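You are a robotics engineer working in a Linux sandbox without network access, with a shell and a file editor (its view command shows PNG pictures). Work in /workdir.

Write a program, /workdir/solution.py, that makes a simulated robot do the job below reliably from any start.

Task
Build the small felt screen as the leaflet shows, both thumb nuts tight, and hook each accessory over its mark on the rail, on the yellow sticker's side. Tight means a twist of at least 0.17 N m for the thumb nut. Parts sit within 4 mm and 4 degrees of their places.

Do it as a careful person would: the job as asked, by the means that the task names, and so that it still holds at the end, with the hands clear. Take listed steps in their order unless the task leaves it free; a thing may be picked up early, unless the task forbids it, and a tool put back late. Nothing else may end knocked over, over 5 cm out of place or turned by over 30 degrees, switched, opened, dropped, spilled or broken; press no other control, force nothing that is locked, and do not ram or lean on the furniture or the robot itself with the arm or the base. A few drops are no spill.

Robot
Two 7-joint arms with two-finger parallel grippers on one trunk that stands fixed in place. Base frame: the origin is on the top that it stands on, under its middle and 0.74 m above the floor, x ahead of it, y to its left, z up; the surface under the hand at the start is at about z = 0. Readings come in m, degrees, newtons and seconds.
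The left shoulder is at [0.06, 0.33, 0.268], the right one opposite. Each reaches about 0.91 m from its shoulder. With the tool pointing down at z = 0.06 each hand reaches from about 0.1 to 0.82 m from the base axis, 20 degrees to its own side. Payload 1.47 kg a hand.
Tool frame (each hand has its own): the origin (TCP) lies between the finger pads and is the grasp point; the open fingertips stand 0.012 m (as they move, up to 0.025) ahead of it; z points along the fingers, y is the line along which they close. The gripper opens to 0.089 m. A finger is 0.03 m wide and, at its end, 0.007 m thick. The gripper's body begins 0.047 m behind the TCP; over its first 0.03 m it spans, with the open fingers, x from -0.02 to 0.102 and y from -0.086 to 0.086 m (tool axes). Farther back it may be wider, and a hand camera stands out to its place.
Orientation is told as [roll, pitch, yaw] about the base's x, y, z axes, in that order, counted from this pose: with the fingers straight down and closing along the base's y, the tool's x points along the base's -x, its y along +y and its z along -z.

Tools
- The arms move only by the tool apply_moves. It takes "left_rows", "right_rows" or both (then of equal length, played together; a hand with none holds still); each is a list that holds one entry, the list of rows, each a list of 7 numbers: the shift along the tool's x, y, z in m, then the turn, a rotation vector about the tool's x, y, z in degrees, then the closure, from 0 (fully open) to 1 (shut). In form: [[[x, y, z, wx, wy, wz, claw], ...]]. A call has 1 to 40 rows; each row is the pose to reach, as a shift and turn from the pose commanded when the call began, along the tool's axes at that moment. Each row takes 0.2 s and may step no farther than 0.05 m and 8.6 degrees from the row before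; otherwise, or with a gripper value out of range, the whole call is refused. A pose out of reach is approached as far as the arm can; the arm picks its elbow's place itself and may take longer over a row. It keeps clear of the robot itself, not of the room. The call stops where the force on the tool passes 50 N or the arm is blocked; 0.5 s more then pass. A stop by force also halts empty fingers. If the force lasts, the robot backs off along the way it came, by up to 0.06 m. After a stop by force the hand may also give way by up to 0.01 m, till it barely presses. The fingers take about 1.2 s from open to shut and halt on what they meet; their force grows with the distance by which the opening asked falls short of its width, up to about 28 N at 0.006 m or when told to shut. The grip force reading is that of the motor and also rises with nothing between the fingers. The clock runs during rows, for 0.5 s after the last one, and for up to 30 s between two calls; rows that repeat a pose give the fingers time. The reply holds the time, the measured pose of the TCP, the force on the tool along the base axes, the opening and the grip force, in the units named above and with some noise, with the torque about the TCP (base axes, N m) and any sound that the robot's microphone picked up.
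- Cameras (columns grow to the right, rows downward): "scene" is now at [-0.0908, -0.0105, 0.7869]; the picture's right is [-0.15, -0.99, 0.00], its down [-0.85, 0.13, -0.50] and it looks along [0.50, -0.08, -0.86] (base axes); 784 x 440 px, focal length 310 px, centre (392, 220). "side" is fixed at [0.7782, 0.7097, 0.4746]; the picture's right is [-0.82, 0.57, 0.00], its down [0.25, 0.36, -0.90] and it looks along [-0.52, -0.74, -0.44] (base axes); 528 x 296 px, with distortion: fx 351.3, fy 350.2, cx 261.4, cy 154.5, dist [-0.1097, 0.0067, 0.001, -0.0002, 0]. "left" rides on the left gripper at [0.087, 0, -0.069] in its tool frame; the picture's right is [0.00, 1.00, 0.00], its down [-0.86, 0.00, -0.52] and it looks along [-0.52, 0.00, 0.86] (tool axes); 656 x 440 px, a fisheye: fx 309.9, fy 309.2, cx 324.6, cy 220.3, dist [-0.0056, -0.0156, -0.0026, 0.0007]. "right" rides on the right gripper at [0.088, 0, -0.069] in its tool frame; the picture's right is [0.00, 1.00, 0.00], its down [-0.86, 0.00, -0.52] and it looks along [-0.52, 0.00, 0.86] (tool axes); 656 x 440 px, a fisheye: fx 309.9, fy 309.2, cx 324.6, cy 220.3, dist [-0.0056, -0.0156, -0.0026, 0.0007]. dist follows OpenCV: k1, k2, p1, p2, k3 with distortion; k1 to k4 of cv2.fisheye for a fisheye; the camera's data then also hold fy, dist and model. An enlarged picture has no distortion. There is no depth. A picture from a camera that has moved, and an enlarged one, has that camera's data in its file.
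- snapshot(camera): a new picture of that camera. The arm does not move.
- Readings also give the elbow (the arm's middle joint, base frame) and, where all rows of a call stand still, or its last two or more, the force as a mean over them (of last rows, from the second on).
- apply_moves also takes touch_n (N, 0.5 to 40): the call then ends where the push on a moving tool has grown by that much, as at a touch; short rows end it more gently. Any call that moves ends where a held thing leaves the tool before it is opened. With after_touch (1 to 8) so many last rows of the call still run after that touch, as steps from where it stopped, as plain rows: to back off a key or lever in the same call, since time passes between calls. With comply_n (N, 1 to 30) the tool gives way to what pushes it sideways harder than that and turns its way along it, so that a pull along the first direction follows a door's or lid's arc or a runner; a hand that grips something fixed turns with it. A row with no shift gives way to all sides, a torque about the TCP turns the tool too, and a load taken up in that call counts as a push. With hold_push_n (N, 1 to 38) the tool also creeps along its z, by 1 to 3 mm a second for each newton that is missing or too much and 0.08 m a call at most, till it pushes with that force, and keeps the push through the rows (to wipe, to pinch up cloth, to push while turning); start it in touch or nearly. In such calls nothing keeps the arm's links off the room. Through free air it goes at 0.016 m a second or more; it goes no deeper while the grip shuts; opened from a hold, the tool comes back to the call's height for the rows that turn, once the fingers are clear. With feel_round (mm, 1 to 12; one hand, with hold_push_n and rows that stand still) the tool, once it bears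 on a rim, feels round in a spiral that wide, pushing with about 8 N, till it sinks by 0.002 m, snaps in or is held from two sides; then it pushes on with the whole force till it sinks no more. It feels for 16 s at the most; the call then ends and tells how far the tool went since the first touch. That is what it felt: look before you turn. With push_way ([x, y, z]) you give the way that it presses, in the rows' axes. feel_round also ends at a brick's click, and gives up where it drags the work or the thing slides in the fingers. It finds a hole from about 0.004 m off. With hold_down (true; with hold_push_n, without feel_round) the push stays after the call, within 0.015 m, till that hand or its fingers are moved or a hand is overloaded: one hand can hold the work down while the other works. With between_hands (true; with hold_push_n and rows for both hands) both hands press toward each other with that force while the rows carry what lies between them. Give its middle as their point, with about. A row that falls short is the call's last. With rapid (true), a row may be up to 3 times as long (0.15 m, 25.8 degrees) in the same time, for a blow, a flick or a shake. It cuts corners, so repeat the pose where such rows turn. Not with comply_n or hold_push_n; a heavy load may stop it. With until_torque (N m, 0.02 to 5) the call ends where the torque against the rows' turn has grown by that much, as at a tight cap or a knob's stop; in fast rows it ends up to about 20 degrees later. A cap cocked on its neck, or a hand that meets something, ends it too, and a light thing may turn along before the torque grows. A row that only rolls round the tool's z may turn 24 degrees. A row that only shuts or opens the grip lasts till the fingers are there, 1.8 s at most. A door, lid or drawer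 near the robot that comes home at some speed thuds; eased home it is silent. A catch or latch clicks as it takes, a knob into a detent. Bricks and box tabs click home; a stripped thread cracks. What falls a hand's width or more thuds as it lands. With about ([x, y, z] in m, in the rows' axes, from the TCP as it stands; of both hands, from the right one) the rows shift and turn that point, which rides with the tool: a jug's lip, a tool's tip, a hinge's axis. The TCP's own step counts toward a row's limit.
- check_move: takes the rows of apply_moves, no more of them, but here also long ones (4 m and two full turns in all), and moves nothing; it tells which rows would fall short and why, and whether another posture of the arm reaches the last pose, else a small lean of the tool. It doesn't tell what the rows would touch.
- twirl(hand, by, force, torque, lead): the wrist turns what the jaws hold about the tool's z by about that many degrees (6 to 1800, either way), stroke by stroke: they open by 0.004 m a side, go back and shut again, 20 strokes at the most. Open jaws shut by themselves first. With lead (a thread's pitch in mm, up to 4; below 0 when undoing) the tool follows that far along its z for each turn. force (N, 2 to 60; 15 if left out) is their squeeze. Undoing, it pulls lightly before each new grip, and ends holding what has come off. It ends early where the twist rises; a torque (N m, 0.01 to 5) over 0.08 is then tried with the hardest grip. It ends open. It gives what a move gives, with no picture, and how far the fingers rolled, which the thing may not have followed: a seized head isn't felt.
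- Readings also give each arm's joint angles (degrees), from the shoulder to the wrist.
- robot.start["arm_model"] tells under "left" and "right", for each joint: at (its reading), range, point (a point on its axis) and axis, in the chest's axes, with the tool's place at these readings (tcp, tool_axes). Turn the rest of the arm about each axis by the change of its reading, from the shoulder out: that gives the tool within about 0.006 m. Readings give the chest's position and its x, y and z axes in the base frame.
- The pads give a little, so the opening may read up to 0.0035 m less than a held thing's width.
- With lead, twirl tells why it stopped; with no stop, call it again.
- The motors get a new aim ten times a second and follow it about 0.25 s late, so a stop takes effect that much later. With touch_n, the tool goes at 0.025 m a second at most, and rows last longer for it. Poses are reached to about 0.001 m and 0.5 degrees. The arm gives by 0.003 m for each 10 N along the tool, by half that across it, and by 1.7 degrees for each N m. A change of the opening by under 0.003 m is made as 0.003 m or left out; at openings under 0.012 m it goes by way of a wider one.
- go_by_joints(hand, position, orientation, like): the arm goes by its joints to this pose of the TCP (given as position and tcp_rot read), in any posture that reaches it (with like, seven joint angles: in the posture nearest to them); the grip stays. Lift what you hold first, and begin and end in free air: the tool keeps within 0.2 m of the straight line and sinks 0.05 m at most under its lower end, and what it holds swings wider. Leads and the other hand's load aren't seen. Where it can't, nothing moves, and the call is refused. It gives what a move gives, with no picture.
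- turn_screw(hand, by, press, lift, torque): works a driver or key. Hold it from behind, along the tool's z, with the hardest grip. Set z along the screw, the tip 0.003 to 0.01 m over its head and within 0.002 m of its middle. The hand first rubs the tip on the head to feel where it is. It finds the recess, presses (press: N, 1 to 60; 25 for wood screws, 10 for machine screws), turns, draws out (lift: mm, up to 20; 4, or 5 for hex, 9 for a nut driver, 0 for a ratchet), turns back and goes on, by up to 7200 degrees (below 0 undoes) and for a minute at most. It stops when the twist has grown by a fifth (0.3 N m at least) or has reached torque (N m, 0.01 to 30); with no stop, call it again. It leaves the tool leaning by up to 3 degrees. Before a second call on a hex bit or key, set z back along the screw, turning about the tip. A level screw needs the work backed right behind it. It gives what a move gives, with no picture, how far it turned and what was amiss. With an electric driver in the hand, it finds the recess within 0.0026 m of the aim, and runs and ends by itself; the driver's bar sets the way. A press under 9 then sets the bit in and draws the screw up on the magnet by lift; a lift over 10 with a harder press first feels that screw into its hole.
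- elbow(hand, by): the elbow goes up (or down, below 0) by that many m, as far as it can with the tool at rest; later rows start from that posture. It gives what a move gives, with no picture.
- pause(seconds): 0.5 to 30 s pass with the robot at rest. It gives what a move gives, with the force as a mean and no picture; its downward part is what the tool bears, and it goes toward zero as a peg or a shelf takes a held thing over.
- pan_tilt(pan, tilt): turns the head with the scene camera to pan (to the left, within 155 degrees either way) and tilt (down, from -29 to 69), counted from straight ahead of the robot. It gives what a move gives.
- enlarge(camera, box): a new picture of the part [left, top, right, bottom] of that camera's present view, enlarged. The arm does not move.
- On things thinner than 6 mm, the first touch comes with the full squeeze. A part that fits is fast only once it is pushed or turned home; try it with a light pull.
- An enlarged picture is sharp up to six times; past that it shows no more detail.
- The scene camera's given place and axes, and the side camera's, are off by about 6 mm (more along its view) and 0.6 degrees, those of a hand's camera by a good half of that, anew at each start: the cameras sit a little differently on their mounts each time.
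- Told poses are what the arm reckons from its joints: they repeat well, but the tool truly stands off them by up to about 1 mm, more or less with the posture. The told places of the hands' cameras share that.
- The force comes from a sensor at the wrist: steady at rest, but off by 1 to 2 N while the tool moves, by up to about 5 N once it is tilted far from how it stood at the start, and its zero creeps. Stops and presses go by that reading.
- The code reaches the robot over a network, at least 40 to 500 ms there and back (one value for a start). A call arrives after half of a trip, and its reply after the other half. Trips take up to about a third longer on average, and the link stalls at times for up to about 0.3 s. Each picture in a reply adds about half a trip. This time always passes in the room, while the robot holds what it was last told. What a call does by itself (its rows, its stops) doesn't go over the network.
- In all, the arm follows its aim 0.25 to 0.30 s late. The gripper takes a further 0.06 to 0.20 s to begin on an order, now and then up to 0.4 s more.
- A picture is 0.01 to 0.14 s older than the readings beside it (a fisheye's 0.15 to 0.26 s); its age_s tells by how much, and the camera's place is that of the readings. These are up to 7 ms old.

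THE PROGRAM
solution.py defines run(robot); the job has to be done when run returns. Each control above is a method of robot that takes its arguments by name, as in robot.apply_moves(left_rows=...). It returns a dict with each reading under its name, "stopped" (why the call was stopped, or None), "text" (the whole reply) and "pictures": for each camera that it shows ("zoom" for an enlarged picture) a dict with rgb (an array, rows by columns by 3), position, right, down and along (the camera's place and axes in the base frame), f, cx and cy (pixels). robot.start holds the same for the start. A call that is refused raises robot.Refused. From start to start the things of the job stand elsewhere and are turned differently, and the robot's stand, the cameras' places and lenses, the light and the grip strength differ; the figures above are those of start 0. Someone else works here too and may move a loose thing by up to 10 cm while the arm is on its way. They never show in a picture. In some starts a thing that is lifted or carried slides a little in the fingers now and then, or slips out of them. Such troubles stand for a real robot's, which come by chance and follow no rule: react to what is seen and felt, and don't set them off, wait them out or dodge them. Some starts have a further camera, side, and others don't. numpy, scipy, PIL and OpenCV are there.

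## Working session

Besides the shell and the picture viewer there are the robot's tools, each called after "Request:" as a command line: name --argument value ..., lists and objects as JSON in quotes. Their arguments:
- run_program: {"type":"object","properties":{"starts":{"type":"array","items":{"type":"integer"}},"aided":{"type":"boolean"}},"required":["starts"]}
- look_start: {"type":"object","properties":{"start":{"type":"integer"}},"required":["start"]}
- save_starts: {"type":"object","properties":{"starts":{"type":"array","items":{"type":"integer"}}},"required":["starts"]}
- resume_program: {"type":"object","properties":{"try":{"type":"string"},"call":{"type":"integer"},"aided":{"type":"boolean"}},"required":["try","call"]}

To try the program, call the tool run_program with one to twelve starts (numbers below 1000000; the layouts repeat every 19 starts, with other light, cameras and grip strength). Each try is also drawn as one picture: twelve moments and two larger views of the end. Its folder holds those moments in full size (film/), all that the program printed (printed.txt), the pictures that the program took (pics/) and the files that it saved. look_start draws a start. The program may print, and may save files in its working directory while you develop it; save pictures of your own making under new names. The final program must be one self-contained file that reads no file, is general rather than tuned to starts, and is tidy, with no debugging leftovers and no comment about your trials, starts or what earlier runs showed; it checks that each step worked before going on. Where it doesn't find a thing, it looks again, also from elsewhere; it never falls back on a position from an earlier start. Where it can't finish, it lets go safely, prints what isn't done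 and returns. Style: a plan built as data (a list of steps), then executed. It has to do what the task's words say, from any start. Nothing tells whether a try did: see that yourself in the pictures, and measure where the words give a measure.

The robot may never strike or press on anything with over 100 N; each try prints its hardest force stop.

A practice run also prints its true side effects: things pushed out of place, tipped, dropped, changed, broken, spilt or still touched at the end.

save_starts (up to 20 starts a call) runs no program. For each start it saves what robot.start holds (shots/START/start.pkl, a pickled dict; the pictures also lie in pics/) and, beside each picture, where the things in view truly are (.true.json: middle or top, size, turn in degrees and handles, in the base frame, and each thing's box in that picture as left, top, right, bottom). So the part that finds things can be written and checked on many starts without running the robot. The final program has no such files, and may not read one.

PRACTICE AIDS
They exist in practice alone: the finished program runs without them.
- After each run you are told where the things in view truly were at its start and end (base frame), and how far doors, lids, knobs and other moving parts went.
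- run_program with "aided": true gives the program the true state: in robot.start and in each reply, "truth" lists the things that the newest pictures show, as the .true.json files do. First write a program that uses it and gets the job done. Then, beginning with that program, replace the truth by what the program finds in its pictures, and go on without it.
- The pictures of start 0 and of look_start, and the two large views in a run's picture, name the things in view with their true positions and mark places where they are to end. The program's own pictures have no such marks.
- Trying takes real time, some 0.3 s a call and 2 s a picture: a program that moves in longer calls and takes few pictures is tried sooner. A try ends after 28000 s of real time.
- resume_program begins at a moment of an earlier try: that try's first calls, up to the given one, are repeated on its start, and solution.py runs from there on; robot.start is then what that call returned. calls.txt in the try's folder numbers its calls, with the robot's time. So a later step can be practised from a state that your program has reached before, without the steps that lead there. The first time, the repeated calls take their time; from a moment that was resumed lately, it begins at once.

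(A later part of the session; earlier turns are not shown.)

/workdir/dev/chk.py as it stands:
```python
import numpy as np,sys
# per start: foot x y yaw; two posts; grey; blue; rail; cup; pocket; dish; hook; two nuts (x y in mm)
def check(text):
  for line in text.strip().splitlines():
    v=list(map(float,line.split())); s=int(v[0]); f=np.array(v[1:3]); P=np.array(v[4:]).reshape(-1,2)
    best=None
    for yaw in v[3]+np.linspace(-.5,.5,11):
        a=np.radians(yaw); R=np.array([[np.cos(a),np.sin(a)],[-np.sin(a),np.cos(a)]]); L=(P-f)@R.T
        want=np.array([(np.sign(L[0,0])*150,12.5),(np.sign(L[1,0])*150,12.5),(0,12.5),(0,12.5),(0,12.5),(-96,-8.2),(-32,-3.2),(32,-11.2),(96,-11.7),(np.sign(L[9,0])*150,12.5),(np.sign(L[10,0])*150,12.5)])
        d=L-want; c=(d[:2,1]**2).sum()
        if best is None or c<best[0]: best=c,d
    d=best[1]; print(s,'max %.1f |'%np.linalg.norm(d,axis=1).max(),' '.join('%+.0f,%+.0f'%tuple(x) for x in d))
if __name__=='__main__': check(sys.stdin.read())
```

```bash
cd /workdir && cmp solution.py runs/054_start203/solution.py && echo same && python3 dev/chk.py <<'EOF'
200 185 -72 -77 230 -216 163 77 197 -69 197 -69 196 -69 156 20 175 -42 181 -106 196 -167 163 77 229 -216
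203 317 -36 97 287 111 322 -187 304 -37 305 -38 304 -38 333 -132 322 -69 322 -2 315 59 322 -187 287 111
EOF
ls runs/054_start200/pics | grep -E "^6[2-6].*png" | tr '\n' ' '; cmp runs/053_start200/pics/647_left.png runs/054_start200/pics/647_left.png
```

```text
same
200 max 1.8 | +0,-1 -0,-1 -0,-0 -0,-0 -0,-1 -0,+0 +1,+0 +0,-0 -1,+1 -0,-1 +0,-2
203 max 3.7 | -1,+0 -1,+0 +1,+1 -1,-0 -0,+1 -1,+4 -1,+2 +1,+2 -1,+3 -1,+0 -1,+0
638_zoom.png 639_left.png 643_zoom.png 644_left.png 659_zoom.png 660_left.png cmp: runs/054_start200/pics/647_left.png: No such file or directory
```

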